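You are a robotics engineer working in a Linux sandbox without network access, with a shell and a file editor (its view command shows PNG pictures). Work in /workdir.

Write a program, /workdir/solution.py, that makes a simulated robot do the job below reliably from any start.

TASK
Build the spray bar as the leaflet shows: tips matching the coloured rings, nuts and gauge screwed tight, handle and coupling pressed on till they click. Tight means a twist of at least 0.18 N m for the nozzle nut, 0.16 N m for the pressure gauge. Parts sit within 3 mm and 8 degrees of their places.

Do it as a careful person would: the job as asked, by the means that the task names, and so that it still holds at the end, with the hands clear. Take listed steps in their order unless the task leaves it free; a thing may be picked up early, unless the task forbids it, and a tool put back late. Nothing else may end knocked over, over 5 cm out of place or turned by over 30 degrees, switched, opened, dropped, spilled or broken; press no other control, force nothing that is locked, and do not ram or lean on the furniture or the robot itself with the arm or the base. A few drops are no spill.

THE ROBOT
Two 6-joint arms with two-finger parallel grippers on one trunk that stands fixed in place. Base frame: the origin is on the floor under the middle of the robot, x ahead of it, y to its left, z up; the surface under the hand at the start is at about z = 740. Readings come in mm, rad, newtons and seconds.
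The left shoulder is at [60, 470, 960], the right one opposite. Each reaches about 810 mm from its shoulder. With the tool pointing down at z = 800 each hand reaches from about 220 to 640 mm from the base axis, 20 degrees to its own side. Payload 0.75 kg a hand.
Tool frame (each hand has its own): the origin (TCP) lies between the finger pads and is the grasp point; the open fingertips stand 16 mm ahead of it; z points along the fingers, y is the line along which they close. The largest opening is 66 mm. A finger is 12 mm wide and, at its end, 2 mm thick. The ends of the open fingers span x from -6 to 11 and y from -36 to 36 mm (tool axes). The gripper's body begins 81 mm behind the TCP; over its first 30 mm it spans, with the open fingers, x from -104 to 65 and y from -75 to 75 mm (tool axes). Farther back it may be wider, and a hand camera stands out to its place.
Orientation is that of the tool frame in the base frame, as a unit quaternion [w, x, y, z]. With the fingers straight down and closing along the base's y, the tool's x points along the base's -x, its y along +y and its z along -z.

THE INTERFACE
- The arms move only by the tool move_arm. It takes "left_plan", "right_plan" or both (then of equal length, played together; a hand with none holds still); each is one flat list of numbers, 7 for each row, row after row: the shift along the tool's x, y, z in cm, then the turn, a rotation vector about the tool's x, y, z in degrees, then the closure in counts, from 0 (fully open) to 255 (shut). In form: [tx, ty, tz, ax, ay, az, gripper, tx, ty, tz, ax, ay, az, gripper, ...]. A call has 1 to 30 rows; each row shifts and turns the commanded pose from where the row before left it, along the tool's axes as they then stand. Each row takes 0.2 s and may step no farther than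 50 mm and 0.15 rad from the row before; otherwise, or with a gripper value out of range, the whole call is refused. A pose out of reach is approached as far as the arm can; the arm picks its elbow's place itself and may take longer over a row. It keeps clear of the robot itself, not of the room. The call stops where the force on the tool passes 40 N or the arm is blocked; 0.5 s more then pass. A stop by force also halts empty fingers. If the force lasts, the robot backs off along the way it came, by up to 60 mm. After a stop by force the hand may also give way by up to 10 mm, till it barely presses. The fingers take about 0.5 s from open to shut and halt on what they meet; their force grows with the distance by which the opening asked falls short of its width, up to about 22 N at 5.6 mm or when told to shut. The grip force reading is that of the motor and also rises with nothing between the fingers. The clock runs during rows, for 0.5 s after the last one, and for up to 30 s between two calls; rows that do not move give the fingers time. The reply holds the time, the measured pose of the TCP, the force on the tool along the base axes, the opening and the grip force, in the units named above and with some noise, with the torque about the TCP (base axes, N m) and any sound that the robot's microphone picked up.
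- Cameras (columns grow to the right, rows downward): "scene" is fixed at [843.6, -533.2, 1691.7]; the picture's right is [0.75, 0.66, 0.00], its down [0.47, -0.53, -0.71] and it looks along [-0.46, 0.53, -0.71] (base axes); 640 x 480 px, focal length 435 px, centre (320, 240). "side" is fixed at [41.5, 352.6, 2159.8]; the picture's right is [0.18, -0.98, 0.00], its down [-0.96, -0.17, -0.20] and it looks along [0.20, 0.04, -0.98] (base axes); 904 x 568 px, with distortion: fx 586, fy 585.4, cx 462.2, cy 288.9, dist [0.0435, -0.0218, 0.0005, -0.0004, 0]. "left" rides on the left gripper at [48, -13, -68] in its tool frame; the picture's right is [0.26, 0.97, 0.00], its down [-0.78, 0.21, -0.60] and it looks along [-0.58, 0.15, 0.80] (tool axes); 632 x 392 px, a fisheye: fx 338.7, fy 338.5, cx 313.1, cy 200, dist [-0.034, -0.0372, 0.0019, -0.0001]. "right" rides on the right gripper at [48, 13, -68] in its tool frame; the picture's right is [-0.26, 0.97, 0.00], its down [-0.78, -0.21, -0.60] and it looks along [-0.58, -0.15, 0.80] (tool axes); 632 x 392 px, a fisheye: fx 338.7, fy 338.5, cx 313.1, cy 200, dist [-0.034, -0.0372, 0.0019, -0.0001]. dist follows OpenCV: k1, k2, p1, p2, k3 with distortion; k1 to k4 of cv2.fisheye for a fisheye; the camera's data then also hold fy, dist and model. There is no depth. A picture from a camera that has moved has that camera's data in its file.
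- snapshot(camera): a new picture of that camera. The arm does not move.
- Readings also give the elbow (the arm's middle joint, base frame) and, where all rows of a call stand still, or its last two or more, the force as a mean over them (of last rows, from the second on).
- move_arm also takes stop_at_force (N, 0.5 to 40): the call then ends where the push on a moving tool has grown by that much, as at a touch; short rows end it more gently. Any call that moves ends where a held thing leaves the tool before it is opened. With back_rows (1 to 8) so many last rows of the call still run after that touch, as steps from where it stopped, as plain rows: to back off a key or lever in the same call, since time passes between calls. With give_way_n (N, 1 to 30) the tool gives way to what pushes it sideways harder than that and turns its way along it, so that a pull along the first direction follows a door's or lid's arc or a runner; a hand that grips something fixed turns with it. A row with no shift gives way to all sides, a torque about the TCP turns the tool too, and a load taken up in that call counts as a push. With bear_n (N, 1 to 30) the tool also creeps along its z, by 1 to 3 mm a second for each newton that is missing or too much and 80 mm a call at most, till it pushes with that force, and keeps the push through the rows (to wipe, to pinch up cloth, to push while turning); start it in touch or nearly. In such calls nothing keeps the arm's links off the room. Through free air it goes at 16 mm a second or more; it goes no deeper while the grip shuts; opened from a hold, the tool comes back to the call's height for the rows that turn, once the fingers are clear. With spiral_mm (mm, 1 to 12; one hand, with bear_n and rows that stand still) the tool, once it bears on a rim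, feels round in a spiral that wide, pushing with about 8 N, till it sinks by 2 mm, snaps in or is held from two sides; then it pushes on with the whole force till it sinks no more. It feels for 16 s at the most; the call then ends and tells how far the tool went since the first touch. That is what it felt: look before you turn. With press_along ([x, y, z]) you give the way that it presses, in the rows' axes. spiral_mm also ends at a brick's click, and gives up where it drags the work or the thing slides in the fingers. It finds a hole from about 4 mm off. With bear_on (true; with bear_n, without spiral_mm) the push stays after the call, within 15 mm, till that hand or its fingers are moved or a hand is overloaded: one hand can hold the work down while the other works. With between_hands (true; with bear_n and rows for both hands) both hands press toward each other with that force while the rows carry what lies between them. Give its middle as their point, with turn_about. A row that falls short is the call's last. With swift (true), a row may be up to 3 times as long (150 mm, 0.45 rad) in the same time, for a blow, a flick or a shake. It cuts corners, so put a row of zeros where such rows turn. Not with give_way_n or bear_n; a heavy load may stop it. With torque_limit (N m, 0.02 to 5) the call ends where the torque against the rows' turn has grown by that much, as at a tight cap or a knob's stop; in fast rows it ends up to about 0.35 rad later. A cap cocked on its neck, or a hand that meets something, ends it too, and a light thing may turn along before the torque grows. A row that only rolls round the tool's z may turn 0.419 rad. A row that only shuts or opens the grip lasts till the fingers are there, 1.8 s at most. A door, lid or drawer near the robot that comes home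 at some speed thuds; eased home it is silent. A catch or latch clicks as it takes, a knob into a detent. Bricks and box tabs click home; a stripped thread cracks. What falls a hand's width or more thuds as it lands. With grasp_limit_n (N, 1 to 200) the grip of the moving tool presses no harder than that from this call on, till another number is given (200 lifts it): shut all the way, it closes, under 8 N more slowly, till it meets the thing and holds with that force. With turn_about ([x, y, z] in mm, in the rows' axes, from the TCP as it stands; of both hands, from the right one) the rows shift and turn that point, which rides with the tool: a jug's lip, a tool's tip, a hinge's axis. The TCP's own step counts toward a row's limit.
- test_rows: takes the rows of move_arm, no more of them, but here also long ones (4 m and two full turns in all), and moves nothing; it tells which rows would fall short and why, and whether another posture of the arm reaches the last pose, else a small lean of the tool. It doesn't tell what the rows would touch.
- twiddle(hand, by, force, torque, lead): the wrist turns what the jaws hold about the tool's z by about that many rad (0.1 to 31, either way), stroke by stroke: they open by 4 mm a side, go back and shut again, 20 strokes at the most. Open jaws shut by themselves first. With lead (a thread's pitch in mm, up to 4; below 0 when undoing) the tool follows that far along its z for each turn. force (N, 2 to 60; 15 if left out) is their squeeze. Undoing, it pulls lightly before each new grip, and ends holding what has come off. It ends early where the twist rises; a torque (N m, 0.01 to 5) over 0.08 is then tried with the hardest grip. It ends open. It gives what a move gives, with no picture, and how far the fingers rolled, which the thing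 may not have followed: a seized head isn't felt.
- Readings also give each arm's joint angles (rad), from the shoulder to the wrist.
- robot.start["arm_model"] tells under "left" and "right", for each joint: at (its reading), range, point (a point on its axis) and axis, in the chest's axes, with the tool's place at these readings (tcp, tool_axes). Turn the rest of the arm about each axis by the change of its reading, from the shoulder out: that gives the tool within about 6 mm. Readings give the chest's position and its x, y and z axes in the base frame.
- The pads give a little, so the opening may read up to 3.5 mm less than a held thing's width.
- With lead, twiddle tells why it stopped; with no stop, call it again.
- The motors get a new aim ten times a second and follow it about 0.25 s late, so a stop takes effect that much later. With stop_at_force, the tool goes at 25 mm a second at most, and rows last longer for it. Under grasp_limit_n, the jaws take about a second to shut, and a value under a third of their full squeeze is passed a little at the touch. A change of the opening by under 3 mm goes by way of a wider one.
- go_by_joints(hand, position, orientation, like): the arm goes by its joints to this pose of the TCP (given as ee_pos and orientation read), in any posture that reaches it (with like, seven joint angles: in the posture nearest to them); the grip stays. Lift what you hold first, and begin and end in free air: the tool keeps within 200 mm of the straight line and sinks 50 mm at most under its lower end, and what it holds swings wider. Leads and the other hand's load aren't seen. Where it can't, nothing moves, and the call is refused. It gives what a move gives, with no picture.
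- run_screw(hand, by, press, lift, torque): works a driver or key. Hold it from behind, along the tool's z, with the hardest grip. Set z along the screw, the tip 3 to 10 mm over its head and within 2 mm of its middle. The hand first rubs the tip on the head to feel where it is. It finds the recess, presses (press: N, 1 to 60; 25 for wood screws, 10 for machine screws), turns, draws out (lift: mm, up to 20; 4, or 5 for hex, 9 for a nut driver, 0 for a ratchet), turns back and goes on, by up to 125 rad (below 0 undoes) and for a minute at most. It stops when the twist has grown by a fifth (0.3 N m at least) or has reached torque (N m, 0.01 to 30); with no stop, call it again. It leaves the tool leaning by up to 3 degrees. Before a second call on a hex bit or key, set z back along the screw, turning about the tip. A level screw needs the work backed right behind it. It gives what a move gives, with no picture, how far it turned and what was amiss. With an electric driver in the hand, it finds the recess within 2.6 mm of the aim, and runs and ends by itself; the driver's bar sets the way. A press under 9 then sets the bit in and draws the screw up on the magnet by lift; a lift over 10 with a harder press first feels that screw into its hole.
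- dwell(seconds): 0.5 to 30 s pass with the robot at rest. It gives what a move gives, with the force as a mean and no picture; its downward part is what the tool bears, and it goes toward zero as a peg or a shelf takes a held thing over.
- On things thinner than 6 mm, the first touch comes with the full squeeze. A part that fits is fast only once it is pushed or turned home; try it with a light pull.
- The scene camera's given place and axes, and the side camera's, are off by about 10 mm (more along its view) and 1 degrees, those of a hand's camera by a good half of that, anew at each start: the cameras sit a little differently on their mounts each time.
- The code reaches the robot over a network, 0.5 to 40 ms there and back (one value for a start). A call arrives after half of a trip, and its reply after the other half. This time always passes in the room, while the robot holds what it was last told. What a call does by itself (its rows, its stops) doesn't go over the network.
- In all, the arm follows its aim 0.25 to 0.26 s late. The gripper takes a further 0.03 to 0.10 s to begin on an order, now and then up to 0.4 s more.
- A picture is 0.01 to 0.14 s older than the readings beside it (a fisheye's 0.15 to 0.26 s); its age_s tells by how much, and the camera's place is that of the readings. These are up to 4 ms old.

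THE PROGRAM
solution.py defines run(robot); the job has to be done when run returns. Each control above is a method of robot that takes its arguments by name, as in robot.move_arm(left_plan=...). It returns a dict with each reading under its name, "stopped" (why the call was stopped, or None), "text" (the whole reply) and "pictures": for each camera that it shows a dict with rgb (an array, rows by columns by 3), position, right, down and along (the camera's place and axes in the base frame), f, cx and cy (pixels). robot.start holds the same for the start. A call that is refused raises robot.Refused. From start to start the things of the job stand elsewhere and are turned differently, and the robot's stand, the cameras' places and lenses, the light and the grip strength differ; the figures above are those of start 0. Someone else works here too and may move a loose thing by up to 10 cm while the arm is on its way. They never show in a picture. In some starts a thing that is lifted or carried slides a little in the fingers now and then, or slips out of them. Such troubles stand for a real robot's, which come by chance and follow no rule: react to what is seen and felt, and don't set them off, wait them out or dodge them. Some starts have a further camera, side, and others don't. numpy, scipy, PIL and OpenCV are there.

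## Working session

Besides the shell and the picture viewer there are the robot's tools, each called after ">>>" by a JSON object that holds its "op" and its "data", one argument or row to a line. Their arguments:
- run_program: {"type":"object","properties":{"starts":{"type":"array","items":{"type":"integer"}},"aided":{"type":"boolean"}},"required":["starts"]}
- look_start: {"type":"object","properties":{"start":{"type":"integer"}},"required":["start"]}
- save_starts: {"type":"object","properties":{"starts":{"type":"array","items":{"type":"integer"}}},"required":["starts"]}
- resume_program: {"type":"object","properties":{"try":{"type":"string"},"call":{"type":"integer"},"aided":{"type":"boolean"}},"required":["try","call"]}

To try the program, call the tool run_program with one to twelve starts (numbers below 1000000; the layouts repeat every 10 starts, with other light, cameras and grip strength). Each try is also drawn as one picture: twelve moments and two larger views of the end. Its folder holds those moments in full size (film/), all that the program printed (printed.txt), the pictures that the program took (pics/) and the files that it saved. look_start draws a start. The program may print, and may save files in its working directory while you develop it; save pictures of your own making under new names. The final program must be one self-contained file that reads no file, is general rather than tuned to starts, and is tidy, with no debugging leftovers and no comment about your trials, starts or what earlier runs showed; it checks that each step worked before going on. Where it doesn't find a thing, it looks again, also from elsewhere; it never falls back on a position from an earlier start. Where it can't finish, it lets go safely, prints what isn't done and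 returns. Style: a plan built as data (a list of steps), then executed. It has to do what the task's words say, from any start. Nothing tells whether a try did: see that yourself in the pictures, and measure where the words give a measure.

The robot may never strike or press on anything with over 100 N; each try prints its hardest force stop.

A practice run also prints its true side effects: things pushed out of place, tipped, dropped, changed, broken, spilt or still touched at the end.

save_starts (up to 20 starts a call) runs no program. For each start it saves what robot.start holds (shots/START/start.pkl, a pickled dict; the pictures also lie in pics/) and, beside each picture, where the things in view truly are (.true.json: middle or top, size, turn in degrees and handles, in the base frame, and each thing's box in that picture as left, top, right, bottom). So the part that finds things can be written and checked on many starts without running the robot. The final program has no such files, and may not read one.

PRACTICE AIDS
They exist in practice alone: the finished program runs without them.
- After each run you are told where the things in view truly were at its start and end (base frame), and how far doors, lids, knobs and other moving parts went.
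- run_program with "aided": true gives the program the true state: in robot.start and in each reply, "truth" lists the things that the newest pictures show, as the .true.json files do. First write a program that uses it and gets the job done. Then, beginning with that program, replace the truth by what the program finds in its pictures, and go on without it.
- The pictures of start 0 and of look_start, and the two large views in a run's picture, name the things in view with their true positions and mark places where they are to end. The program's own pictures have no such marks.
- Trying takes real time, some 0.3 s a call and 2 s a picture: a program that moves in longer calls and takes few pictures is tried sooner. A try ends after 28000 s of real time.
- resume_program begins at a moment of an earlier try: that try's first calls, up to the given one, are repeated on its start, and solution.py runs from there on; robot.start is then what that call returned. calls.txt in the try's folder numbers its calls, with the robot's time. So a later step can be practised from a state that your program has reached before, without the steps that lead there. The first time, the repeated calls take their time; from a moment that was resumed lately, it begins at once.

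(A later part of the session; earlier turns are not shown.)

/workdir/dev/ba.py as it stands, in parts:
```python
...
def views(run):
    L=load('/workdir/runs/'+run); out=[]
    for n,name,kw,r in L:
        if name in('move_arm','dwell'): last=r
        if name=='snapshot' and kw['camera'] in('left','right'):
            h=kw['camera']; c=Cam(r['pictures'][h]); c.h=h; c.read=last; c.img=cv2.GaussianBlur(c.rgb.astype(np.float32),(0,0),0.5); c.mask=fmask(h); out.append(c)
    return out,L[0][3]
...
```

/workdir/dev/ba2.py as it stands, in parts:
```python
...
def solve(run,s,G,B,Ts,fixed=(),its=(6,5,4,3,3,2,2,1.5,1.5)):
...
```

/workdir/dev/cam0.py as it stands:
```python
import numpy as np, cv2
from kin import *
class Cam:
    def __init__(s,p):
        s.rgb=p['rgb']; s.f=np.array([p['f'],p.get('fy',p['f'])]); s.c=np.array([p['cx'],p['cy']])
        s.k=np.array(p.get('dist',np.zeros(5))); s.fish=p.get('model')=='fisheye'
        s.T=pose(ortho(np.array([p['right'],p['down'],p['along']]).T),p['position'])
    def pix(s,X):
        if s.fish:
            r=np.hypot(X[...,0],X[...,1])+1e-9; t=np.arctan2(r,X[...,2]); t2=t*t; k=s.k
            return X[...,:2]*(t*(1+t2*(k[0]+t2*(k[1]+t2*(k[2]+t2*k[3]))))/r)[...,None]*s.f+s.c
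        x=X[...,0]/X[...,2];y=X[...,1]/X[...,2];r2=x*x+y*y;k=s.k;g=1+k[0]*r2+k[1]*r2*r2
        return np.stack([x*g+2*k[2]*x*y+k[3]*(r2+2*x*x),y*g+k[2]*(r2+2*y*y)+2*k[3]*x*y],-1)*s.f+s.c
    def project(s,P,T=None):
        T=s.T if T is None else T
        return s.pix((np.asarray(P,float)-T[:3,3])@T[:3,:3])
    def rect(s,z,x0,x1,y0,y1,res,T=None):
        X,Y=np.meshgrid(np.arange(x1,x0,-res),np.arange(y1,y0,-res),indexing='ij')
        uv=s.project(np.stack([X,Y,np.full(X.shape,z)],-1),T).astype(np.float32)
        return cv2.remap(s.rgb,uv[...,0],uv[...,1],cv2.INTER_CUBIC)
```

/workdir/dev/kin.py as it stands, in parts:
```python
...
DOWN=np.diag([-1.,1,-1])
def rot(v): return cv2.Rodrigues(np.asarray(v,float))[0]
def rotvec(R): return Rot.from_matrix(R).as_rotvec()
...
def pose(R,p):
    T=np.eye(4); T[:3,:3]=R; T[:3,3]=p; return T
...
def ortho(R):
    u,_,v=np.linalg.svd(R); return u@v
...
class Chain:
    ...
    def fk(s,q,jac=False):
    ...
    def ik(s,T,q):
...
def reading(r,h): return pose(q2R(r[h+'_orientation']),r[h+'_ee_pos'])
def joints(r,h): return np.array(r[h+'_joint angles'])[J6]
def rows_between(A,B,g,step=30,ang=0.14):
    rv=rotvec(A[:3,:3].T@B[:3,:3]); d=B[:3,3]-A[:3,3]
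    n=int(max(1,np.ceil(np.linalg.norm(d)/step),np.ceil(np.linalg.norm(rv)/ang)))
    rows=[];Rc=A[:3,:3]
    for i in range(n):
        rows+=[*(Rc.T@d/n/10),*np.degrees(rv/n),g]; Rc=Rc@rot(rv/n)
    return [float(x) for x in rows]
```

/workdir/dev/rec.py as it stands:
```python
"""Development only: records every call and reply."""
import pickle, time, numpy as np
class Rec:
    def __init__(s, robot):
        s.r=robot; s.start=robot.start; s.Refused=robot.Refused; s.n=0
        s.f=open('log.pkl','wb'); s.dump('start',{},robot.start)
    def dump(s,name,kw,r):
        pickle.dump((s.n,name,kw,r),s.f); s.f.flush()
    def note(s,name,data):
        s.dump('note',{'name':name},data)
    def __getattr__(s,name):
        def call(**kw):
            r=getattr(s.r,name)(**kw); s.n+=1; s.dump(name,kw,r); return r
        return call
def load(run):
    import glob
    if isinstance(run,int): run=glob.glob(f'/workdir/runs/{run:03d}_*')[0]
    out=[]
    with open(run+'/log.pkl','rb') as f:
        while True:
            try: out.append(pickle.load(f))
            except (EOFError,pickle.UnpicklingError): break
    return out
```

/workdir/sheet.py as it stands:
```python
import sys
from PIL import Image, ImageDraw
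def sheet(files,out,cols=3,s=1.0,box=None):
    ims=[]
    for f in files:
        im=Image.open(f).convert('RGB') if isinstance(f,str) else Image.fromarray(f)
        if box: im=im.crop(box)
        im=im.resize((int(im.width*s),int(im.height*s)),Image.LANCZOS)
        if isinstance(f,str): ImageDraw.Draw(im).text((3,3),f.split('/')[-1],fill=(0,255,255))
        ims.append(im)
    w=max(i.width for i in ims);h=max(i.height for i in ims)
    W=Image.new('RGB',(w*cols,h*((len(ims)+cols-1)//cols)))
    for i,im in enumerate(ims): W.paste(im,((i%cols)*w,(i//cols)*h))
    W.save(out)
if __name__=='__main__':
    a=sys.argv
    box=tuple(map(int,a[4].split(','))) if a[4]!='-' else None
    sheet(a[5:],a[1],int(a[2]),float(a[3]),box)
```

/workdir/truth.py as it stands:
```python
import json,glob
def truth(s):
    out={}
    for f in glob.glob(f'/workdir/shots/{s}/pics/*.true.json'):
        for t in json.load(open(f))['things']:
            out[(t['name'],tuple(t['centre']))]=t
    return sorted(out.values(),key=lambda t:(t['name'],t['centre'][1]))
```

View /workdir/v/a.png

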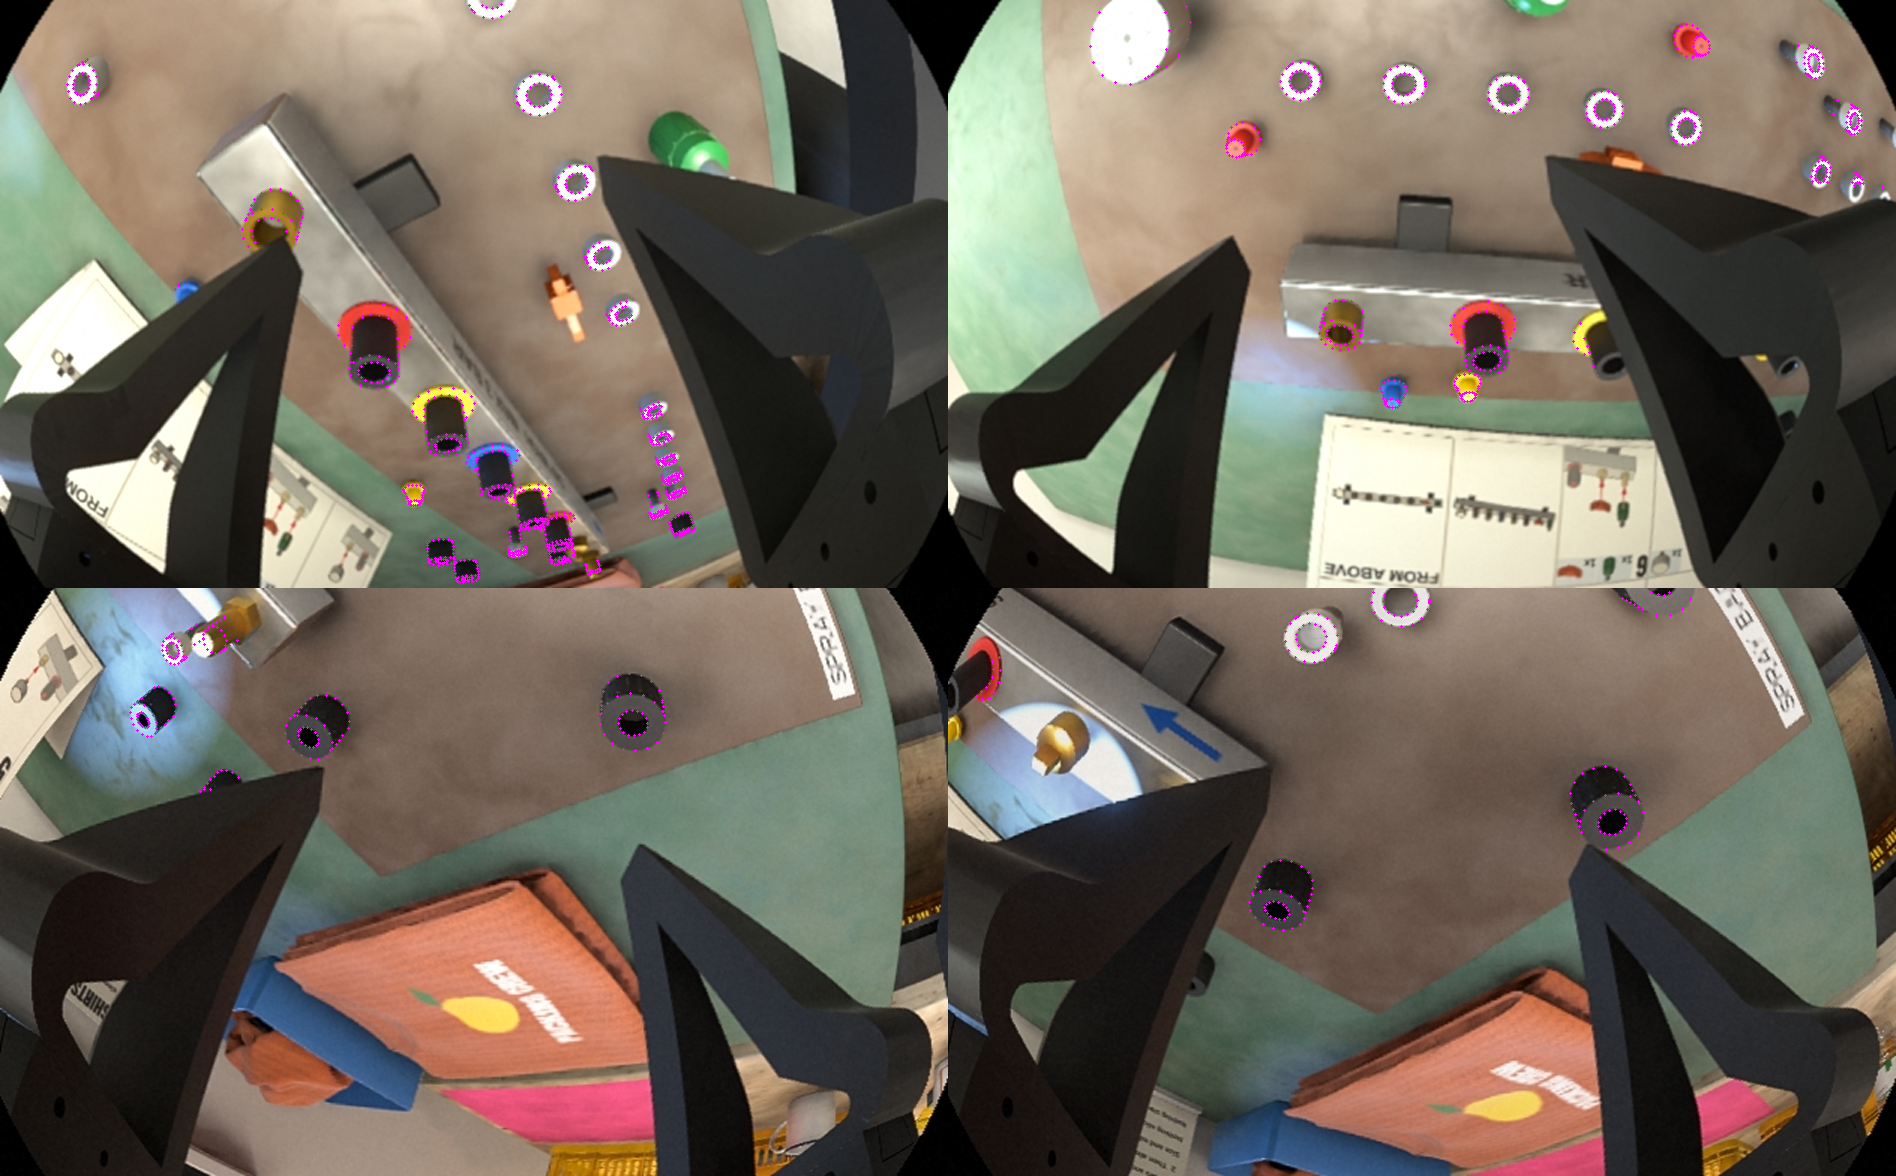

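```bash
cd /workdir/dev && cat > an4.py <<'E'
from ba import *
from scipy.optimize import least_squares
G,B,Ts,TT,sc=pickle.load(open('b0.pkl','rb'))
Vs,st=views('004_start0'); L=load('/workdir/runs/004_start0')
def fineq(ch,r,h):
    q=joints(r,h); F,J,_,_=ch.fk(q,True); M=reading(r,h)
    e=np.r_[M[:3,3]-F[:3,3],rotvec(M[:3,:3]@F[:3,:3].T)]; W=np.diag([1/0.1**2]*3+[1/0.0006**2]*3)
    return q+np.linalg.solve(J.T@W@J+np.eye(6)/0.0005**2,J.T@W@e)
for h in ('right','left'):
    ch=Chain(st,h); I=[i for i,c in enumerate(Vs) if c.h==h]
    M=np.mean([inv(reading(Vs[i].read,h))@Vs[i].T for i in I],0); M[:3,:3]=ortho(M[:3,:3]); print(h,M[:3,3], np.std([(inv(reading(Vs[i].read,h))@Vs[i].T)[:3,3] for i in I],0))
    Q=np.array([fineq(ch,Vs[i].read,h) for i in I])
    dQ=np.sign(np.diff(np.vstack([ch.at,Q]),axis=0))
    def grav(q):
        F,J,A,P=ch.fk(q,True); m1=(P[1]+P[2])/2; m2=(P[2]+P[4])/2; m3=(F@[-10,0,-100,1])[:3]; g=np.array([0,0,-1.])
        return np.array([sum(w*A[j]@np.cross(m-P[j],g) for m,w,k in((m1,.8,1),(m2,.8,3),(m3,1.,5)) if j<=k) for j in range(6)])/500
    Gq=np.array([grav(q) for q in Q])
    def model(x,use):
        out=[]
        for q,g,d,i in zip(Q,Gq,dQ,I):
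            qq=q+x[:6]+use[0]*x[12:18]*g+use[1]*x[18:24]*d+use[2]*x[24:30]*np.tanh(g*30)+use[4]*x[36:42]*(q-Q.mean(0))
            T=pose(rot(use[3]*x[33:36]),use[3]*x[30:33]*300)@ch.fk(qq)@M@pose(rot(x[9:12]),x[6:9]*300)
            out.append(np.r_[Ts[i][:3,3]-T[:3,3],200*rotvec(Ts[i][:3,:3]@T[:3,:3].T)])
        return np.array(out)
    for use in ([0,0,0,0,0],[1,0,0,0,0],[1,1,0,0,0],[1,1,1,0,0],[1,1,1,1,0],[1,1,1,1,1]):
        r=least_squares(lambda x:np.r_[model(x,use).ravel(),x*10],np.zeros(42),loss='soft_l1'); e=model(r.x,use)
        print(use,'rms',np.sqrt((e**2).mean(0)),'med',np.median(np.abs(e),0))
        x=r.x; print('   off',np.degrees(x[:6]),'cam',x[6:9]*300,np.degrees(x[9:12]),'grav',np.degrees(x[12:18]),'\n   dir',np.degrees(x[18:24]),'sgn',np.degrees(x[24:30]),'base',x[30:33]*300,np.degrees(x[33:36]),'scale',x[36:42]*100)
E
OMP_NUM_THREADS=1 python3 an4.py
```

```text
right [ 47.82  13.17 -67.19] [0.37 0.25 0.18]
[0, 0, 0, 0, 0] rms [1.26 1.39 0.82 0.47 0.84 0.39] med [0.35 1.12 0.53 0.31 0.21 0.16]
   off [-0.49  0.6  -0.62  0.09  1.66 -0.24] cam [ 4.68  5.04 -6.02] [-0.35  0.41 -0.17] grav [0. 0. 0. 0. 0. 0.] 
   dir [0. 0. 0. 0. 0. 0.] sgn [0. 0. 0. 0. 0. 0.] base [0. 0. 0.] [0. 0. 0.] scale [0. 0. 0. 0. 0. 0.]
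[1, 0, 0, 0, 0] rms [1.24 1.32 0.71 0.56 0.88 0.34] med [0.33 1.14 0.47 0.38 0.28 0.12]
   off [-0.49  0.87  0.52  0.12  1.58 -0.24] cam [ 4.51  5.24 -6.57] [-0.35  0.39 -0.19] grav [ 0.   -0.12 -1.43 -2.03  0.57  1.75] 
   dir [0. 0. 0. 0. 0. 0.] sgn [0. 0. 0. 0. 0. 0.] base [0. 0. 0.] [0. 0. 0.] scale [0. 0. 0. 0. 0. 0.]
[1, 1, 0, 0, 0] rms [1.29 1.27 0.7  0.53 0.88 0.33] med [0.36 1.05 0.44 0.41 0.28 0.12]
   off [-0.48  0.9   0.52  0.12  1.56 -0.24] cam [ 4.4   5.26 -6.72] [-0.37  0.39 -0.18] grav [ 0.   -0.12 -1.46 -1.89  1.41  1.76] 
   dir [-0.02  0.02  0.06 -0.    0.06 -0.04] sgn [0. 0. 0. 0. 0. 0.] base [0. 0. 0.] [0. 0. 0.] scale [0. 0. 0. 0. 0. 0.]
[1, 1, 1, 0, 0] rms [1.28 1.27 0.7  0.53 0.86 0.29] med [0.39 1.05 0.44 0.4  0.29 0.15]
   off [-0.48  0.43  0.28  0.11  1.61 -0.24] cam [ 4.4   5.11 -6.48] [-0.36  0.4  -0.17] grav [ 0.   -0.1  -1.55 -1.04  0.91  0.02] 
   dir [-0.02  0.02  0.06 -0.01  0.07 -0.03] sgn [ 0.    0.43  0.28 -0.03  0.05  0.74] base [0. 0. 0.] [0. 0. 0.] scale [0. 0. 0. 0. 0. 0.]
[1, 1, 1, 1, 0] rms [1.15 0.49 0.5  0.32 0.79 0.32] med [0.19 0.18 0.14 0.13 0.15 0.11]
   off [-1.24  0.26  0.34  0.35  1.26 -0.05] cam [ 4.74  3.41 -5.76] [-0.34  0.31 -0.01] grav [ 0.    0.07 -0.32  0.15  0.36  0.  ] 
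   dir [ 0.02 -0.02 -0.    0.    0.01 -0.02] sgn [-0.    0.26  0.34  0.03  0.03  0.07] base [8.02 1.72 2.6 ] [ 0.23 -0.67  1.21] scale [0. 0. 0. 0. 0. 0.]
[1, 1, 1, 1, 1] rms [1.14 0.49 0.5  0.3  0.78 0.31] med [0.17 0.21 0.12 0.15 0.12 0.11]
   off [-1.23  0.24  0.27  0.38  1.24 -0.05] cam [ 4.7   3.32 -5.54] [-0.34  0.31 -0.01] grav [-0.    0.09 -0.18 -0.1   0.81  0.  ] 
   dir [ 0.   -0.02 -0.01  0.   -0.   -0.03] sgn [-0.    0.24  0.27 -0.02  0.07  0.04] base [8.02 1.32 2.77] [ 0.21 -0.67  1.2 ] scale [ 0.2   0.12  0.23 -0.42  0.47  0.06]
left [ 47.77 -12.96 -67.57] [0.32 0.17 0.15]
[0, 0, 0, 0, 0] rms [0.91 1.07 0.95 0.68 0.6  0.32] med [0.33 0.74 0.69 0.47 0.21 0.25]
   off [ 1.06  0.15  0.39 -2.28 -1.23  0.78] cam [-1.76 -0.1  -8.25] [-0.    0.35 -0.64] grav [0. 0. 0. 0. 0. 0.] 
   dir [0. 0. 0. 0. 0. 0.] sgn [0. 0. 0. 0. 0. 0.] base [0. 0. 0.] [0. 0. 0.] scale [0. 0. 0. 0. 0. 0.]
[1, 0, 0, 0, 0] rms [0.85 1.11 0.88 0.69 0.58 0.26] med [0.22 0.79 0.57 0.38 0.24 0.22]
   off [ 1.07 -0.31  0.5  -2.29 -1.07  0.78] cam [-1.86 -0.63 -7.28] [-0.    0.35 -0.63] grav [ 0.    0.22 -0.2   1.08 -0.13 -1.24] 
   dir [0. 0. 0. 0. 0. 0.] sgn [0. 0. 0. 0. 0. 0.] base [0. 0. 0.] [0. 0. 0.] scale [0. 0. 0. 0. 0. 0.]
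[1, 1, 0, 0, 0] rms [0.83 1.11 0.87 0.7  0.57 0.27] med [0.21 0.77 0.58 0.4  0.23 0.22]
   off [ 1.08 -0.34  0.48 -2.26 -1.07  0.78] cam [-1.85 -0.6  -7.32] [-0.01  0.35 -0.64] grav [-0.    0.24 -0.18  0.07  0.08 -1.09] 
   dir [-0.   -0.01  0.02 -0.04  0.03 -0.  ] sgn [0. 0. 0. 0. 0. 0.] base [0. 0. 0.] [0. 0. 0.] scale [0. 0. 0. 0. 0. 0.]
[1, 1, 1, 0, 0] rms [0.84 1.1  0.86 0.71 0.56 0.23] med [0.23 0.73 0.58 0.4  0.26 0.19]
   off [ 1.07 -0.17  0.25 -2.27 -1.08  0.77] cam [-1.87 -0.59 -7.33] [-0.02  0.35 -0.63] grav [ 0.    0.24 -0.19 -0.92 -0.11 -0.02] 
   dir [-0.   -0.01  0.01 -0.03  0.03  0.  ] sgn [ 0.   -0.17  0.25  0.08  0.   -0.69] base [0. 0. 0.] [0. 0. 0.] scale [0. 0. 0. 0. 0. 0.]
[1, 1, 1, 1, 0] rms [0.52 0.61 0.57 0.5  0.55 0.16] med [0.17 0.14 0.22 0.13 0.2  0.11]
   off [ 0.23  0.1  -0.03 -1.94 -0.97  0.46] cam [-1.48  0.54 -7.24] [ 0.21  0.2  -0.36] grav [-0.    0.08 -0.02 -1.28 -0.18 -0.01] 
   dir [-0.01  0.    0.01  0.02  0.01  0.  ] sgn [ 0.    0.1  -0.03  0.07 -0.   -0.26] base [ 0.62  2.25 -3.89] [ 0.22 -0.43 -0.32] scale [0. 0. 0. 0. 0. 0.]
[1, 1, 1, 1, 1] rms [0.51 0.61 0.56 0.5  0.55 0.17] med [0.19 0.16 0.19 0.15 0.22 0.11]
   off [ 0.24  0.26 -0.09 -1.95 -1.04  0.46] cam [-1.48  0.58 -7.21] [ 0.19  0.21 -0.36] grav [ 0.   -0.07  0.09 -0.84  0.02 -0.01] 
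   dir [-0.    0.    0.    0.02  0.01 -0.01] sgn [ 0.    0.26 -0.09  0.1   0.01 -0.35] base [ 0.6   2.35 -3.33] [ 0.21 -0.44 -0.32] scale [-0.13  0.27  0.07  0.36  0.24  0.03]
```

```bash
cd /workdir/dev && cat >> kin.py <<'E'
def fineq(ch,r,h):
    q=joints(r,h); F,J,_,_=ch.fk(q,True); M=reading(r,h)
    e=np.r_[M[:3,3]-F[:3,3],rotvec(M[:3,:3]@F[:3,:3].T)]; W=np.diag([1/0.08**2]*3+[1/0.0006**2]*3)
    return q+np.linalg.solve(J.T@W@J+np.eye(6)/0.0005**2,J.T@W@e)
E
cat > ../solution.py <<'E'
import sys; sys.path.insert(0,'/workdir/dev')
from rec import Rec
from kin import *
np.set_printoptions(precision=1,suppress=True,linewidth=200)
def run(robot):
    robot=Rec(robot); rng=np.random.default_rng(1)
    ch={h:Chain(robot.start,h) for h in('left','right')}
    cmd={h:reading(robot.start,h) for h in ch}
    def go(h,T,g=0,still=0,tag='',step=45):
        r=robot.move_arm(**{h+'_plan':rows_between(cmd[h],T,g,step)+[0,0,0,0,0,0,g]*still}); cmd[h]=T; robot.note('cmd',(h,T))
        q=fineq(ch[h],r,h); qc,_=ch[h].ik(T,q); F,J,_,_=ch[h].fk(q,True)
        tau=J.T@np.r_[np.array(r[h+'_force'])/1000,r[h+'_torque']]
        print(tag,'%.1f'%r['time'],'q',(q-q0)*1e3,'e',(q-qc)*1e3,'tau',np.round(tau*10,1),'p',F[:3,3]-T0[:3,3])
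        return r
    h='right'; T0=pose(DOWN,[470,-155,900]); q0,_=ch[h].ik(T0,ch[h].at)
    go(h,T0)
    for i in range(4): go(h,T0,tag='hold')
    go(h,T0,still=10,tag='hold10')
    for i in range(2):
        r=robot.dwell(seconds=2); print('dwell',(fineq(ch[h],r,h)-q0)*1e3)
    for d in [5,10,15,20,25,30,35,30,25,20,15,10,5,0,-5,-10,-15,-20,-25,-30,-20,-10,0]:
        go(h,ch[h].fk(q0+d*1e-3),tag='all%d'%d)
    for k in range(4):
        go(h,pose(DOWN,T0[:3,3]+rng.normal(0,15,3)),tag='away')
        go(h,T0,tag='back')
        for i in range(2): go(h,T0,tag='hold')
E
```

```text
(no output)
```

>>> {"op": "run_program", "data": {
  "starts": [0]
}}

```text
start 0: the program ran to its end; ended at 40 s after 47 calls; force stops 0; side effects: none; picture: runs/005_start0/film.png
truly, at the start (base frame, mm): nozzle strainer middle [283.0, -54.0, 764.0], turned 147.0 degrees; red spray tip middle [304.0, -131.0, 759.0], turned 51.0 degrees; nozzle strainer middle [382.0, 194.0, 764.0], turned -36.0 degrees; yellow spray tip middle [574.0, -7.0, 759.0], turned 126.0 degrees; nozzle strainer middle [304.0, 0.0, 764.0], turned -163.0 degrees; blue spray tip middle [574.0, -271.0, 759.0], turned 57.0 degrees; nozzle strainer middle [542.0, 161.0, 764.0], turned -89.0 degrees; yellow spray tip middle [562.0, -218.0, 759.0], turned 41.0 degrees; nozzle strainer middle [292.0, 83.0, 764.0], turned -167.0 degrees; red spray tip middle [387.0, -360.0, 759.0], turned 129.0 degrees; nozzle nut middle [358.0, 342.0, 760.0], turned -151.0 degrees; nozzle nut middle [517.0, 264.0, 760.0], turned 13.0 degrees; nozzle nut middle [649.0, 256.0, 752.0], turned -41.0 degrees; nozzle nut middle [274.0, 265.0, 760.0], turned -24.0 degrees; nozzle nut middle [639.0, 164.0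, 752.0], turned 27.0 degrees; pressure gauge middle [317.0, -405.0, 771.0], turned 141.0 degrees
truly, at the end (base frame, mm): nozzle strainer middle [283.0, -54.0, 764.0], turned 147.0 degrees; red spray tip middle [304.0, -131.0, 759.0], turned 51.0 degrees; nozzle strainer middle [382.0, 194.0, 764.0], turned -36.0 degrees; yellow spray tip middle [574.0, -7.0, 759.0], turned 126.0 degrees; nozzle strainer middle [304.0, 0.0, 764.0], turned -163.0 degrees; blue spray tip middle [574.0, -271.0, 759.0], turned 57.0 degrees; nozzle strainer middle [542.0, 161.0, 764.0], turned -89.0 degrees; yellow spray tip middle [562.0, -218.0, 759.0], turned 41.0 degrees; nozzle strainer middle [292.0, 83.0, 764.0], turned -167.0 degrees; red spray tip middle [387.0, -360.0, 759.0], turned 129.0 degrees; nozzle nut middle [358.0, 342.0, 760.0], turned -151.0 degrees; nozzle nut middle [517.0, 264.0, 760.0], turned 13.0 degrees; nozzle nut middle [649.0, 256.0, 752.0], turned -41.0 degrees; nozzle nut middle [274.0, 265.0, 760.0], turned -24.0 degrees; nozzle nut middle [639.0, 164.0, 752.0], turned 27.0 degrees; pressure gauge middle [317.0, -405.0, 771.0], turned 141.0 degrees
.1   6.1  -5.6] tau [ -1.  -12.6 -19.8  -1.1 -12.4   0.1] p [11.3 -1.5  9.5]
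all0 28.6 q [ -2.3  -1.9 -13.2   0.5   3.6   0.5] e [ -2.3  -1.9 -13.2   0.5   3.6   0.5] tau [ -1.5 -13.5  -8.6  -2.   -2.9  -0.5] p [3.  0.9 4.9]
away 29.3 q [  7.7  38.5 -91.6   1.4  54.2  11. ] e [-4.8 -4.2  1.2  1.4  4.  -1.5] tau [ 0.5 15.1 44.9 -0.7 31.  -0.2] p [ 5.9 10.   6.8]
back 30.0 q [  1.3  31.2 -21.3   1.8  15.7   5.4] e [  1.3  31.2 -21.3   1.8  15.7   5.4] tau [ -0.1  -8.  -48.   -0.3 -36.2   0.1] p [-0.2  1.2 -9.9]
hold 30.7 q [  0.9  27.7 -15.2   1.9  12.3   2. ] e [  0.9  27.7 -15.2   1.9  12.3   2. ] tau [  1.2  -2.7 -47.   -0.3 -37.3  -0.2] p [-0.6  0.6 -9.9]
hold 31.4 q [  0.8  26.9 -14.5   1.9  12.3   2. ] e [  0.8  26.9 -14.5   1.9  12.3   2. ] tau [  3.1  -3.3 -45.4   0.5 -35.7   0.2] p [-0.7  0.5 -9.7]
away 32.1 q [44.9 -1.2 11.6  2.3 12.2 40.6] e [  0.4  30.3 -21.    2.3  13.2  -3.9] tau [  1.5  -2.8 -45.5  -0.5 -35.7  -0.5] p [-19.   14.9  -2.7]
back 32.9 q [-2.5 -0.1 -6.5  1.9 11.   2.3] e [-2.5 -0.1 -6.5  1.9 11.   2.3] tau [-2.8 14.4 45.1 -1.1 31.4  0.3] p [ 0.2 -1.   1.9]
hold 33.6 q [-2.7  0.8 -7.9  2.2 10.4  1. ] e [-2.7  0.8 -7.9  2.2 10.4  1. ] tau [-0.9 18.5 48.6 -0.8 32.1  0.2] p [ 0.6 -0.8  1.9]
hold 34.3 q [-2.8  1.3 -9.1  2.7 11.   0.9] e [-2.8  1.3 -9.1  2.7 11.   0.9] tau [-1.1 12.8 42.6 -0.9 29.9  0.1] p [ 0.7 -0.6  2. ]
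away 35.0 q [ 19.9   2.  -10.3   2.2  16.7  17.6] e [-3.  10.4 -6.4  2.2  4.4 -5.3] tau [ 3.1  9.1 13.5  0.1  5.2 -0.3] p [-7.2  8.   2. ]
back 35.7 q [ -0.4   2.  -10.    3.   12.1   1.4] e [ -0.4   2.  -10.    3.   12.1   1.4] tau [ -3.5 -15.9 -17.   -1.7  -5.   -0.1] p [-0.1  0.4  1.9]
hold 36.4 q [-0.9  2.1 -9.9  3.1 12.1  0. ] e [-0.9  2.1 -9.9  3.1 12.1  0. ] tau [-2.1 -4.  -3.  -1.7  0.7  0. ] p [-0.   0.2  1.8]
hold 37.1 q [-0.9  2.3 -9.8  3.1 12.   0. ] e [-0.9  2.3 -9.8  3.1 12.   0. ] tau [ 5.5 -6.3 -2.   1.6  2.8 -0.1] p [-0.   0.2  1.7]
away 37.8 q [ -3.3   1.3 -34.1   2.7  33.7  -3.5] e [ 1.2 -6.6  7.8  2.7 -0.3  1. ] tau [ 0.7 18.2 46.  -0.4 29.3  0. ] p [2.4 0.4 9.3]
back 38.5 q [ -3.4   3.4 -23.5   2.4  16.4  -3.5] e [ -3.4   3.4 -23.5   2.4  16.4  -3.5] tau [ -2.6 -20.9 -22.   -2.   -6.9  -0.2] p [3.  0.6 5.2]
hold 39.3 q [ -3.4   3.6 -22.1   2.3  15.5  -3.5] e [ -3.4   3.6 -22.1   2.3  15.5  -3.5] tau [ -1.4 -25.2 -23.6  -1.2  -6.   -0.2] p [2.8 0.5 4.6]
hold 40.0 q [ -3.5   4.  -22.    2.8  15.8  -3.6] e [ -3.5   4.  -22.    2.8  15.8  -3.6] tau [ -0.4 -21.5 -19.3  -0.7  -4.4  -0.4] p [2.7 0.5 4.4]
```

```bash
cd /workdir && head -32 runs/005_start0/printed.txt
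```

```text
 1.4 q [-1.5 -2.6 -7.7  2.7 13.8  3.8] e [-1.5 -2.6 -7.7  2.7 13.8  3.8] tau [-1.8 15.9 42.2 -0.2 28.2  0.1] p [-0.3 -0.5  3.6]
hold 2.1 q [ -1.6  -0.4 -11.7   3.3  13.6   3.8] e [ -1.6  -0.4 -11.7   3.3  13.6   3.8] tau [-3.  15.7 43.  -0.8 28.8  0.2] p [0.4 0.1 3.7]
hold 2.8 q [ -1.4  -0.6 -11.9   2.8  13.1   3.9] e [ -1.4  -0.6 -11.9   2.8  13.1   3.9] tau [-0.6 12.5 42.7 -0.  30.1  0.4] p [0.6 0.2 3.8]
hold 3.5 q [ -1.3  -0.7 -12.    2.9  13.1   3.9] e [ -1.3  -0.7 -12.    2.9  13.1   3.9] tau [-5.2 12.8 39.8 -1.8 27.5  0.3] p [0.5 0.3 3.9]
hold 4.2 q [ -1.2   0.3 -13.6   2.7  13.9   3.9] e [ -1.2   0.3 -13.6   2.7  13.9   3.9] tau [-7.8 11.4 38.7 -2.6 27.4  0.4] p [0.7 0.4 3.8]
hold10 6.9 q [ -1.3   0.8 -14.8   3.3  13.5   3.9] e [ -1.3   0.8 -14.8   3.3  13.5   3.9] tau [-0.1  8.3 30.7  0.3 22.   0.2] p [1.  0.7 3.9]
dwell [ -1.3   0.9 -14.7   3.6  13.4   2.7]
dwell [ -1.1   2.  -16.5   3.6  14.1   2.7]
all5 12.6 q [ -0.3   4.3 -16.4   9.7  17.3   3.7] e [ -5.3  -0.7 -21.4   4.7  12.3  -1.3] tau [ -2.9 -12.4   2.3  -1.8   6.1  -0.2] p [-0.6  1.8  2.6]
all10 13.3 q [ 9.3  5.7 -2.7  9.9 16.1 12.9] e [ -0.7  -4.3 -12.7  -0.1   6.1   2.9] tau [  0.8 -13.4  -0.2   0.    5.3  -0. ] p [-6.4  3.6 -2.1]
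all15 14.1 q [12.4  9.5  2.6 16.7 18.9 12.7] e [ -2.6  -5.5 -12.4   1.7   3.9  -2.3] tau [ -2.5 -16.9 -15.5  -2.   -4.2  -0.6] p [-10.    4.5  -5.6]
all20 14.8 q [16.  14.2  6.9 23.4 21.5 15.3] e [ -4.   -5.8 -13.1   3.4   1.5  -4.7] tau [  0.3 -16.8 -13.6  -0.8  -5.4  -0. ] p [-13.5   5.7  -9.1]
all25 15.7 q [23.4 18.9 17.3 29.5 25.1 22.7] e [-1.6 -6.1 -7.7  4.5  0.1 -2.3] tau [ -2.9 -11.3   0.   -0.8   3.6  -0.2] p [-19.6   7.1 -14.3]
all30 16.4 q [28.9 26.9 18.8 29.5 37.  29.9] e [ -1.1  -3.1 -11.2  -0.5   7.   -0.1] tau [-5.5 -3.7 13.9 -2.4 11.8  0. ] p [-24.1   7.1 -18.7]
all35 17.1 q [31.6 29.7 23.  35.8 38.2 29.6] e [ -3.4  -5.3 -12.    0.8   3.2  -5.4] tau [ -1.8 -19.1 -18.2  -1.7  -5.5  -0.2] p [-27.    8.1 -21.1]
all30 17.8 q [31.7 31.5 23.6 36.6 38.  30.4] e [ 1.7  1.5 -6.4  6.6  8.   0.4] tau [ 2.2  7.9 31.   0.5 21.3 -0.1] p [-27.3   8.1 -22.2]
all25 18.5 q [28.1 31.6 21.9 29.9 33.3 28.3] e [ 3.1  6.6 -3.1  4.9  8.3  3.3] tau [1.2 5.1 5.5 1.3 4.2 0.3] p [-24.3   6.5 -21.9]
all20 19.2 q [22.6 31.1 18.9 23.7 30.9 24.9] e [ 2.6 11.1 -1.1  3.7 10.9  4.9] tau [-5.5 16.2 19.8 -1.1 11.   0.6] p [-20.7   4.3 -20.9]
all15 20.0 q [17.4 30.5 16.7 18.5 24.7 20.9] e [ 2.4 15.5  1.7  3.5  9.7  5.9] tau [ 1.8 17.2 16.   1.3  7.3 -0.1] p [-16.9   2.7 -20.1]
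all10 20.7 q [11.9 30.3 11.  14.9 15.3 14. ] e [ 1.9 20.3  1.   4.9  5.3  4. ] tau [ 3.  16.4 -0.8  1.6 -6.5 -0.2] p [-12.    2.1 -18.6]
all5 21.4 q [ 8.4 29.7 -0.9  9.9 16.2 10.5] e [ 3.4 24.7 -5.9  4.9 11.2  5.5] tau [-1.6 22.8 10.2  0.6 -2.   0.4] p [ -7.8   1.9 -14.9]
all0 22.1 q [ 2.5 27.6 -0.7  6.6 12.7  6.3] e [ 2.5 27.6 -0.7  6.6 12.7  6.3] tau [-2.2 30.4 14.5 -0.1 -0.7  0.2] p [ -4.9  -0.5 -14. ]
all-5 22.8 q [-3.4 23.2 -2.2  2.6  5.3 -8.1] e [ 1.6 28.2  2.8  7.6 10.3 -3.1] tau [-2.7 31.4 14.5 -0.1 -1.1  0.2] p [ -0.8  -2.2 -11.3]
all-10 23.5 q [ -9.   18.1  -7.4  -0.4   0.  -12.5] e [ 1.  28.1  2.6  9.6 10.  -2.5] tau [ 3.7 28.8 11.9  2.2 -1.5  0.3] p [ 3.5 -3.3 -7.2]
all-15 24.2 q [-14.6  13.  -15.5  -3.1  -4.6 -17.5] e [ 0.4 28.  -0.5 11.9 10.4 -2.5] tau [ 0.3 26.1 14.5  1.3 -0.   0.5] p [ 8.3 -4.  -2.2]
all-20 24.9 q [-16.1   3.6 -18.2 -15.2 -15.6 -17.8] e [ 3.9 23.6  1.8  4.8  4.4  2.2] tau [ -1.2  12.8 -21.3   0.3 -22.5   0.4] p [13.  -4.4  3.6]
all-25 25.6 q [-22.5   2.2 -21.5 -16.4 -15.9 -24.5] e [ 2.5 27.2  3.5  8.6  9.1  0.5] tau [-1.8 30.4 11.7  0.6 -3.3  0.8] p [15.9 -6.7  5.3]
all-30 26.4 q [-27.9  -2.1 -24.3 -24.7 -21.4 -27.7] e [ 2.1 27.9  5.7  5.3  8.6  2.3] tau [-0.9 25.  10.4  1.1 -0.8  0.4] p [20.2 -9.1  8.5]
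all-20 27.2 q [-25.2  -2.3 -26.7 -15.1 -15.7 -26.1] e [-5.2 17.7 -6.7  4.9  4.3 -6.1] tau [-5.4 15.   6.7 -2.2 -3.1  0.4] p [17.9 -6.7  9.2]
all-10 27.9 q [-12.1  -2.6 -27.4  -8.9  -3.9 -15.6] e [ -2.1   7.4 -17.4   1.1   6.1  -5.6] tau [ -1.  -12.6 -19.8  -1.1 -12.4   0.1] p [11.3 -1.5  9.5]
all0 28.6 q [ -2.3  -1.9 -13.2   0.5   3.6   0.5] e [ -2.3  -1.9 -13.2   0.5   3.6   0.5] tau [ -1.5 -13.5  -8.6  -2.   -2.9  -0.5] p [3.  0.9 4.9]
away 29.3 q [  7.7  38.5 -91.6   1.4  54.2  11. ] e [-4.8 -4.2  1.2  1.4  4.  -1.5] tau [ 0.5 15.1 44.9 -0.7 31.  -0.2] p [ 5.9 10.   6.8]
```

```bash
cd /workdir/dev && cat > ../solution.py <<'E'
import sys; sys.path.insert(0,'/workdir/dev')
from rec import Rec
from kin import *
np.set_printoptions(precision=1,suppress=True,linewidth=200)
def tool(p,yaw,tilt): return pose(rot([0,0,np.radians(yaw)])@rot([0,-np.radians(tilt),0])@DOWN,p)
def run(robot):
    robot=Rec(robot)
    cmd={h:reading(robot.start,h) for h in('left','right')}
    def go(h,T,g=0,still=2,snap=True):
        r=robot.move_arm(**{h+'_plan':rows_between(cmd[h],T,g,40)+[0,0,0,0,0,0,g]*still}); cmd[h]=T
        if r['stopped']: print(r['text'])
        if snap: robot.snapshot(camera=h)
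        return r
    four=abs(robot.start['left_ee_pos'][0]-331)>1
    go('left',tool([330,400,1000],0,0),snap=False)
    for h,p in(('right',[420,-440,850]),('left',[400,330,850])):
        for g in (0,64,128,160,192,224,255):
            r=go(h,tool(p,-30 if h=='left' else 0,0),g,still=3); print(h,g,r[h+'_width'])
        go(h,tool(p,0,0),0,snap=False)
    r=robot.test_rows(right_plan=[0,0,-1,0,0,0,0]); print(r)
    r=robot.test_rows(right_plan=[-40,0,0,0,0,0,0]); print(r['text'])
    if four:
        for p,y,t in (([489,-501,800],0,0),([440,-501,800],0,20),([489,-530,790],70,10),([489,-470,790],-70,10)):
            go('right',tool(p,y,t))
        go('right',tool([400,-400,900],0,0))
        return
    for p,y,t in (([330,-300,850],70,25),([330,-200,840],80,30),([330,-130,825],80,30),([310,-170,845],10,20),([380,-200,830],60,10),([386,-157,810],0,0),([400,-330,850],-100,30),([400,-350,830],-120,35),([400,-350,880],-30,0),([400,-300,845],0,30)):
        go('right',tool(p,y,t))
    go('right',tool([330,-400,1000],0,0),snap=False)
    for p,y,t in (([400,330,870],0,0),([410,200,850],-10,25),([400,130,845],0,30),([470,280,850],-90,25),([470,130,860],0,0),([470,130,860],-60,0),([470,192,865],-30,0),([330,160,825],-110,30)):
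        go('left',tool(p,y,t))
E
```

```text
(no output)
```

>>> {"op": "run_program", "data": {
  "starts": [0,4]
}}

```text
start 0: the program ran to its end; ended at 74 s after 70 calls; force stops 0; side effects: none; picture: runs/006_start0/film.png
truly, at the start (base frame, mm): nozzle strainer middle [283.0, -54.0, 764.0], turned 147.0 degrees; red spray tip middle [304.0, -131.0, 759.0], turned 51.0 degrees; nozzle strainer middle [382.0, 194.0, 764.0], turned -36.0 degrees; yellow spray tip middle [574.0, -7.0, 759.0], turned 126.0 degrees; nozzle strainer middle [304.0, 0.0, 764.0], turned -163.0 degrees; blue spray tip middle [574.0, -271.0, 759.0], turned 57.0 degrees; nozzle strainer middle [542.0, 161.0, 764.0], turned -89.0 degrees; yellow spray tip middle [562.0, -218.0, 759.0], turned 41.0 degrees; nozzle strainer middle [292.0, 83.0, 764.0], turned -167.0 degrees; red spray tip middle [387.0, -360.0, 759.0], turned 129.0 degrees; nozzle nut middle [358.0, 342.0, 760.0], turned -151.0 degrees; nozzle nut middle [517.0, 264.0, 760.0], turned 13.0 degrees; nozzle nut middle [649.0, 256.0, 752.0], turned -41.0 degrees; nozzle nut middle [274.0, 265.0, 760.0], turned -24.0 degrees; nozzle nut middle [639.0, 164.0, 752.0], turned 27.0 degrees; pressure gauge middle [317.0, -405.0, 771.0], turned 141.0 degrees
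truly, at the end (base frame, mm): nozzle strainer middle [283.0, -54.0, 764.0], turned 147.0 degrees; red spray tip middle [304.0, -131.0, 759.0], turned 51.0 degrees; nozzle strainer middle [382.0, 194.0, 764.0], turned -36.0 degrees; yellow spray tip middle [574.0, -7.0, 759.0], turned 126.0 degrees; nozzle strainer middle [304.0, 0.0, 764.0], turned -163.0 degrees; blue spray tip middle [574.0, -271.0, 759.0], turned 57.0 degrees; nozzle strainer middle [542.0, 161.0, 764.0], turned -89.0 degrees; yellow spray tip middle [562.0, -218.0, 759.0], turned 41.0 degrees; nozzle strainer middle [292.0, 83.0, 764.0], turned -167.0 degrees; red spray tip middle [387.0, -360.0, 759.0], turned 129.0 degrees; nozzle nut middle [358.0, 342.0, 760.0], turned -151.0 degrees; nozzle nut middle [517.0, 264.0, 760.0], turned 13.0 degrees; nozzle nut middle [649.0, 256.0, 752.0], turned -41.0 degrees; nozzle nut middle [274.0, 265.0, 760.0], turned -24.0 degrees; nozzle nut middle [639.0, 164.0, 752.0], turned 27.0 degrees; pressure gauge middle [317.0, -405.0, 771.0], turned 141.0 degrees
right 0 65.9
right 64 48.9
right 128 33.0
right 160 25.0
right 192 16.0
right 224 8.0
right 255 0.0
left 0 65.9
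left 64 48.9
left 128 33.0
left 160 25.0
left 192 16.0
left 224 8.0
left 255 0.0
{'stopped': None, 'text': 'every row is in reach', 'every row is in reach': '', 'pictures': {}}
right hand would fall short: row 1 (row 1: joint 2 at its end (1 is at the shoulder); short by 165.0 mm and 0.0 rad; no clear posture reaches the last pose from here)

start 4: the program ran to its end; ended at 44 s after 43 calls; force stops 0; side effects: none; picture: runs/006_start4/film.png
truly, at the start (base frame, mm): nozzle strainer middle [315.0, 4.0, 764.0], turned 10.0 degrees; red spray tip middle [625.0, -156.0, 759.0], turned -142.0 degrees; nozzle strainer middle [607.0, 412.0, 764.0], turned -50.0 degrees; yellow spray tip middle [396.0, -342.0, 759.0], turned -36.0 degrees; nozzle strainer middle [615.0, 286.0, 764.0], turned -35.0 degrees; blue spray tip middle [489.0, -501.0, 748.0], turned 172.0 degrees; nozzle strainer middle [369.0, -41.0, 764.0], turned -131.0 degrees; yellow spray tip middle [686.0, -323.0, 751.0], turned -90.0 degrees; nozzle strainer middle [356.0, 350.0, 764.0], turned -54.0 degrees; red spray tip middle [359.0, 81.0, 759.0], turned 48.0 degrees; nozzle nut middle [329.0, 195.0, 760.0], turned -136.0 degrees; nozzle nut middle [481.0, 387.0, 760.0], turned -165.0 degrees; nozzle nut middle [385.0, 34.0, 760.0], turned 8.0 degrees; nozzle nut middle [698.0, 313.0, 752.0], turned -115.0 degrees; nozzle nut middle [329.0, 249.0, 760.0], turned 80.0 degrees; pressure gauge middle [618.0, -307.0, 771.0], turned 101.0 degrees
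truly, at the end (base frame, mm): nozzle strainer middle [315.0, 4.0, 764.0], turned 10.0 degrees; red spray tip middle [625.0, -156.0, 759.0], turned -142.0 degrees; nozzle strainer middle [607.0, 412.0, 764.0], turned -50.0 degrees; yellow spray tip middle [396.0, -342.0, 759.0], turned -36.0 degrees; nozzle strainer middle [615.0, 286.0, 764.0], turned -35.0 degrees; blue spray tip middle [489.0, -501.0, 748.0], turned 172.0 degrees; nozzle strainer middle [369.0, -41.0, 764.0], turned -131.0 degrees; yellow spray tip middle [686.0, -323.0, 751.0], turned -90.0 degrees; nozzle strainer middle [356.0, 350.0, 764.0], turned -54.0 degrees; red spray tip middle [359.0, 81.0, 759.0], turned 48.0 degrees; nozzle nut middle [329.0, 195.0, 760.0], turned -136.0 degrees; nozzle nut middle [481.0, 387.0, 760.0], turned -165.0 degrees; nozzle nut middle [385.0, 34.0, 760.0], turned 8.0 degrees; nozzle nut middle [698.0, 313.0, 752.0], turned -115.0 degrees; nozzle nut middle [329.0, 249.0, 760.0], turned 80.0 degrees; pressure gauge middle [618.0, -307.0, 771.0], turned 101.0 degrees
right 0 66.0
right 64 48.9
right 128 33.0
right 160 24.9
right 192 15.9
right 224 8.1
right 255 0.0
left 0 66.0
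left 64 48.9
left 128 33.0
left 160 24.9
left 192 15.9
left 224 8.1
left 255 0.0
{'stopped': None, 'text': 'every row is in reach', 'every row is in reach': '', 'pictures': {}}
right hand would fall short: row 1 (row 1: joint 2 at its end (1 is at the shoulder); short by 166.0 mm and 0.0 rad; no clear posture reaches the last pose from here)
```

```bash
cd /workdir && P=runs/006_start0/pics; ls $P/*_right.png | tail -10 > /tmp/a; ls runs/006_start4/pics/*_right.png | tail -5 | head -2 >> /tmp/a; python3 sheet.py v/a.png 3 1 - $(cat /tmp/a); python3 sheet.py v/b.png 3 1 - $(ls $P/*_left.png | tail -7) $(ls $P/*_right.png | sed -n '4p;8p')
```

```text
(no output)
```

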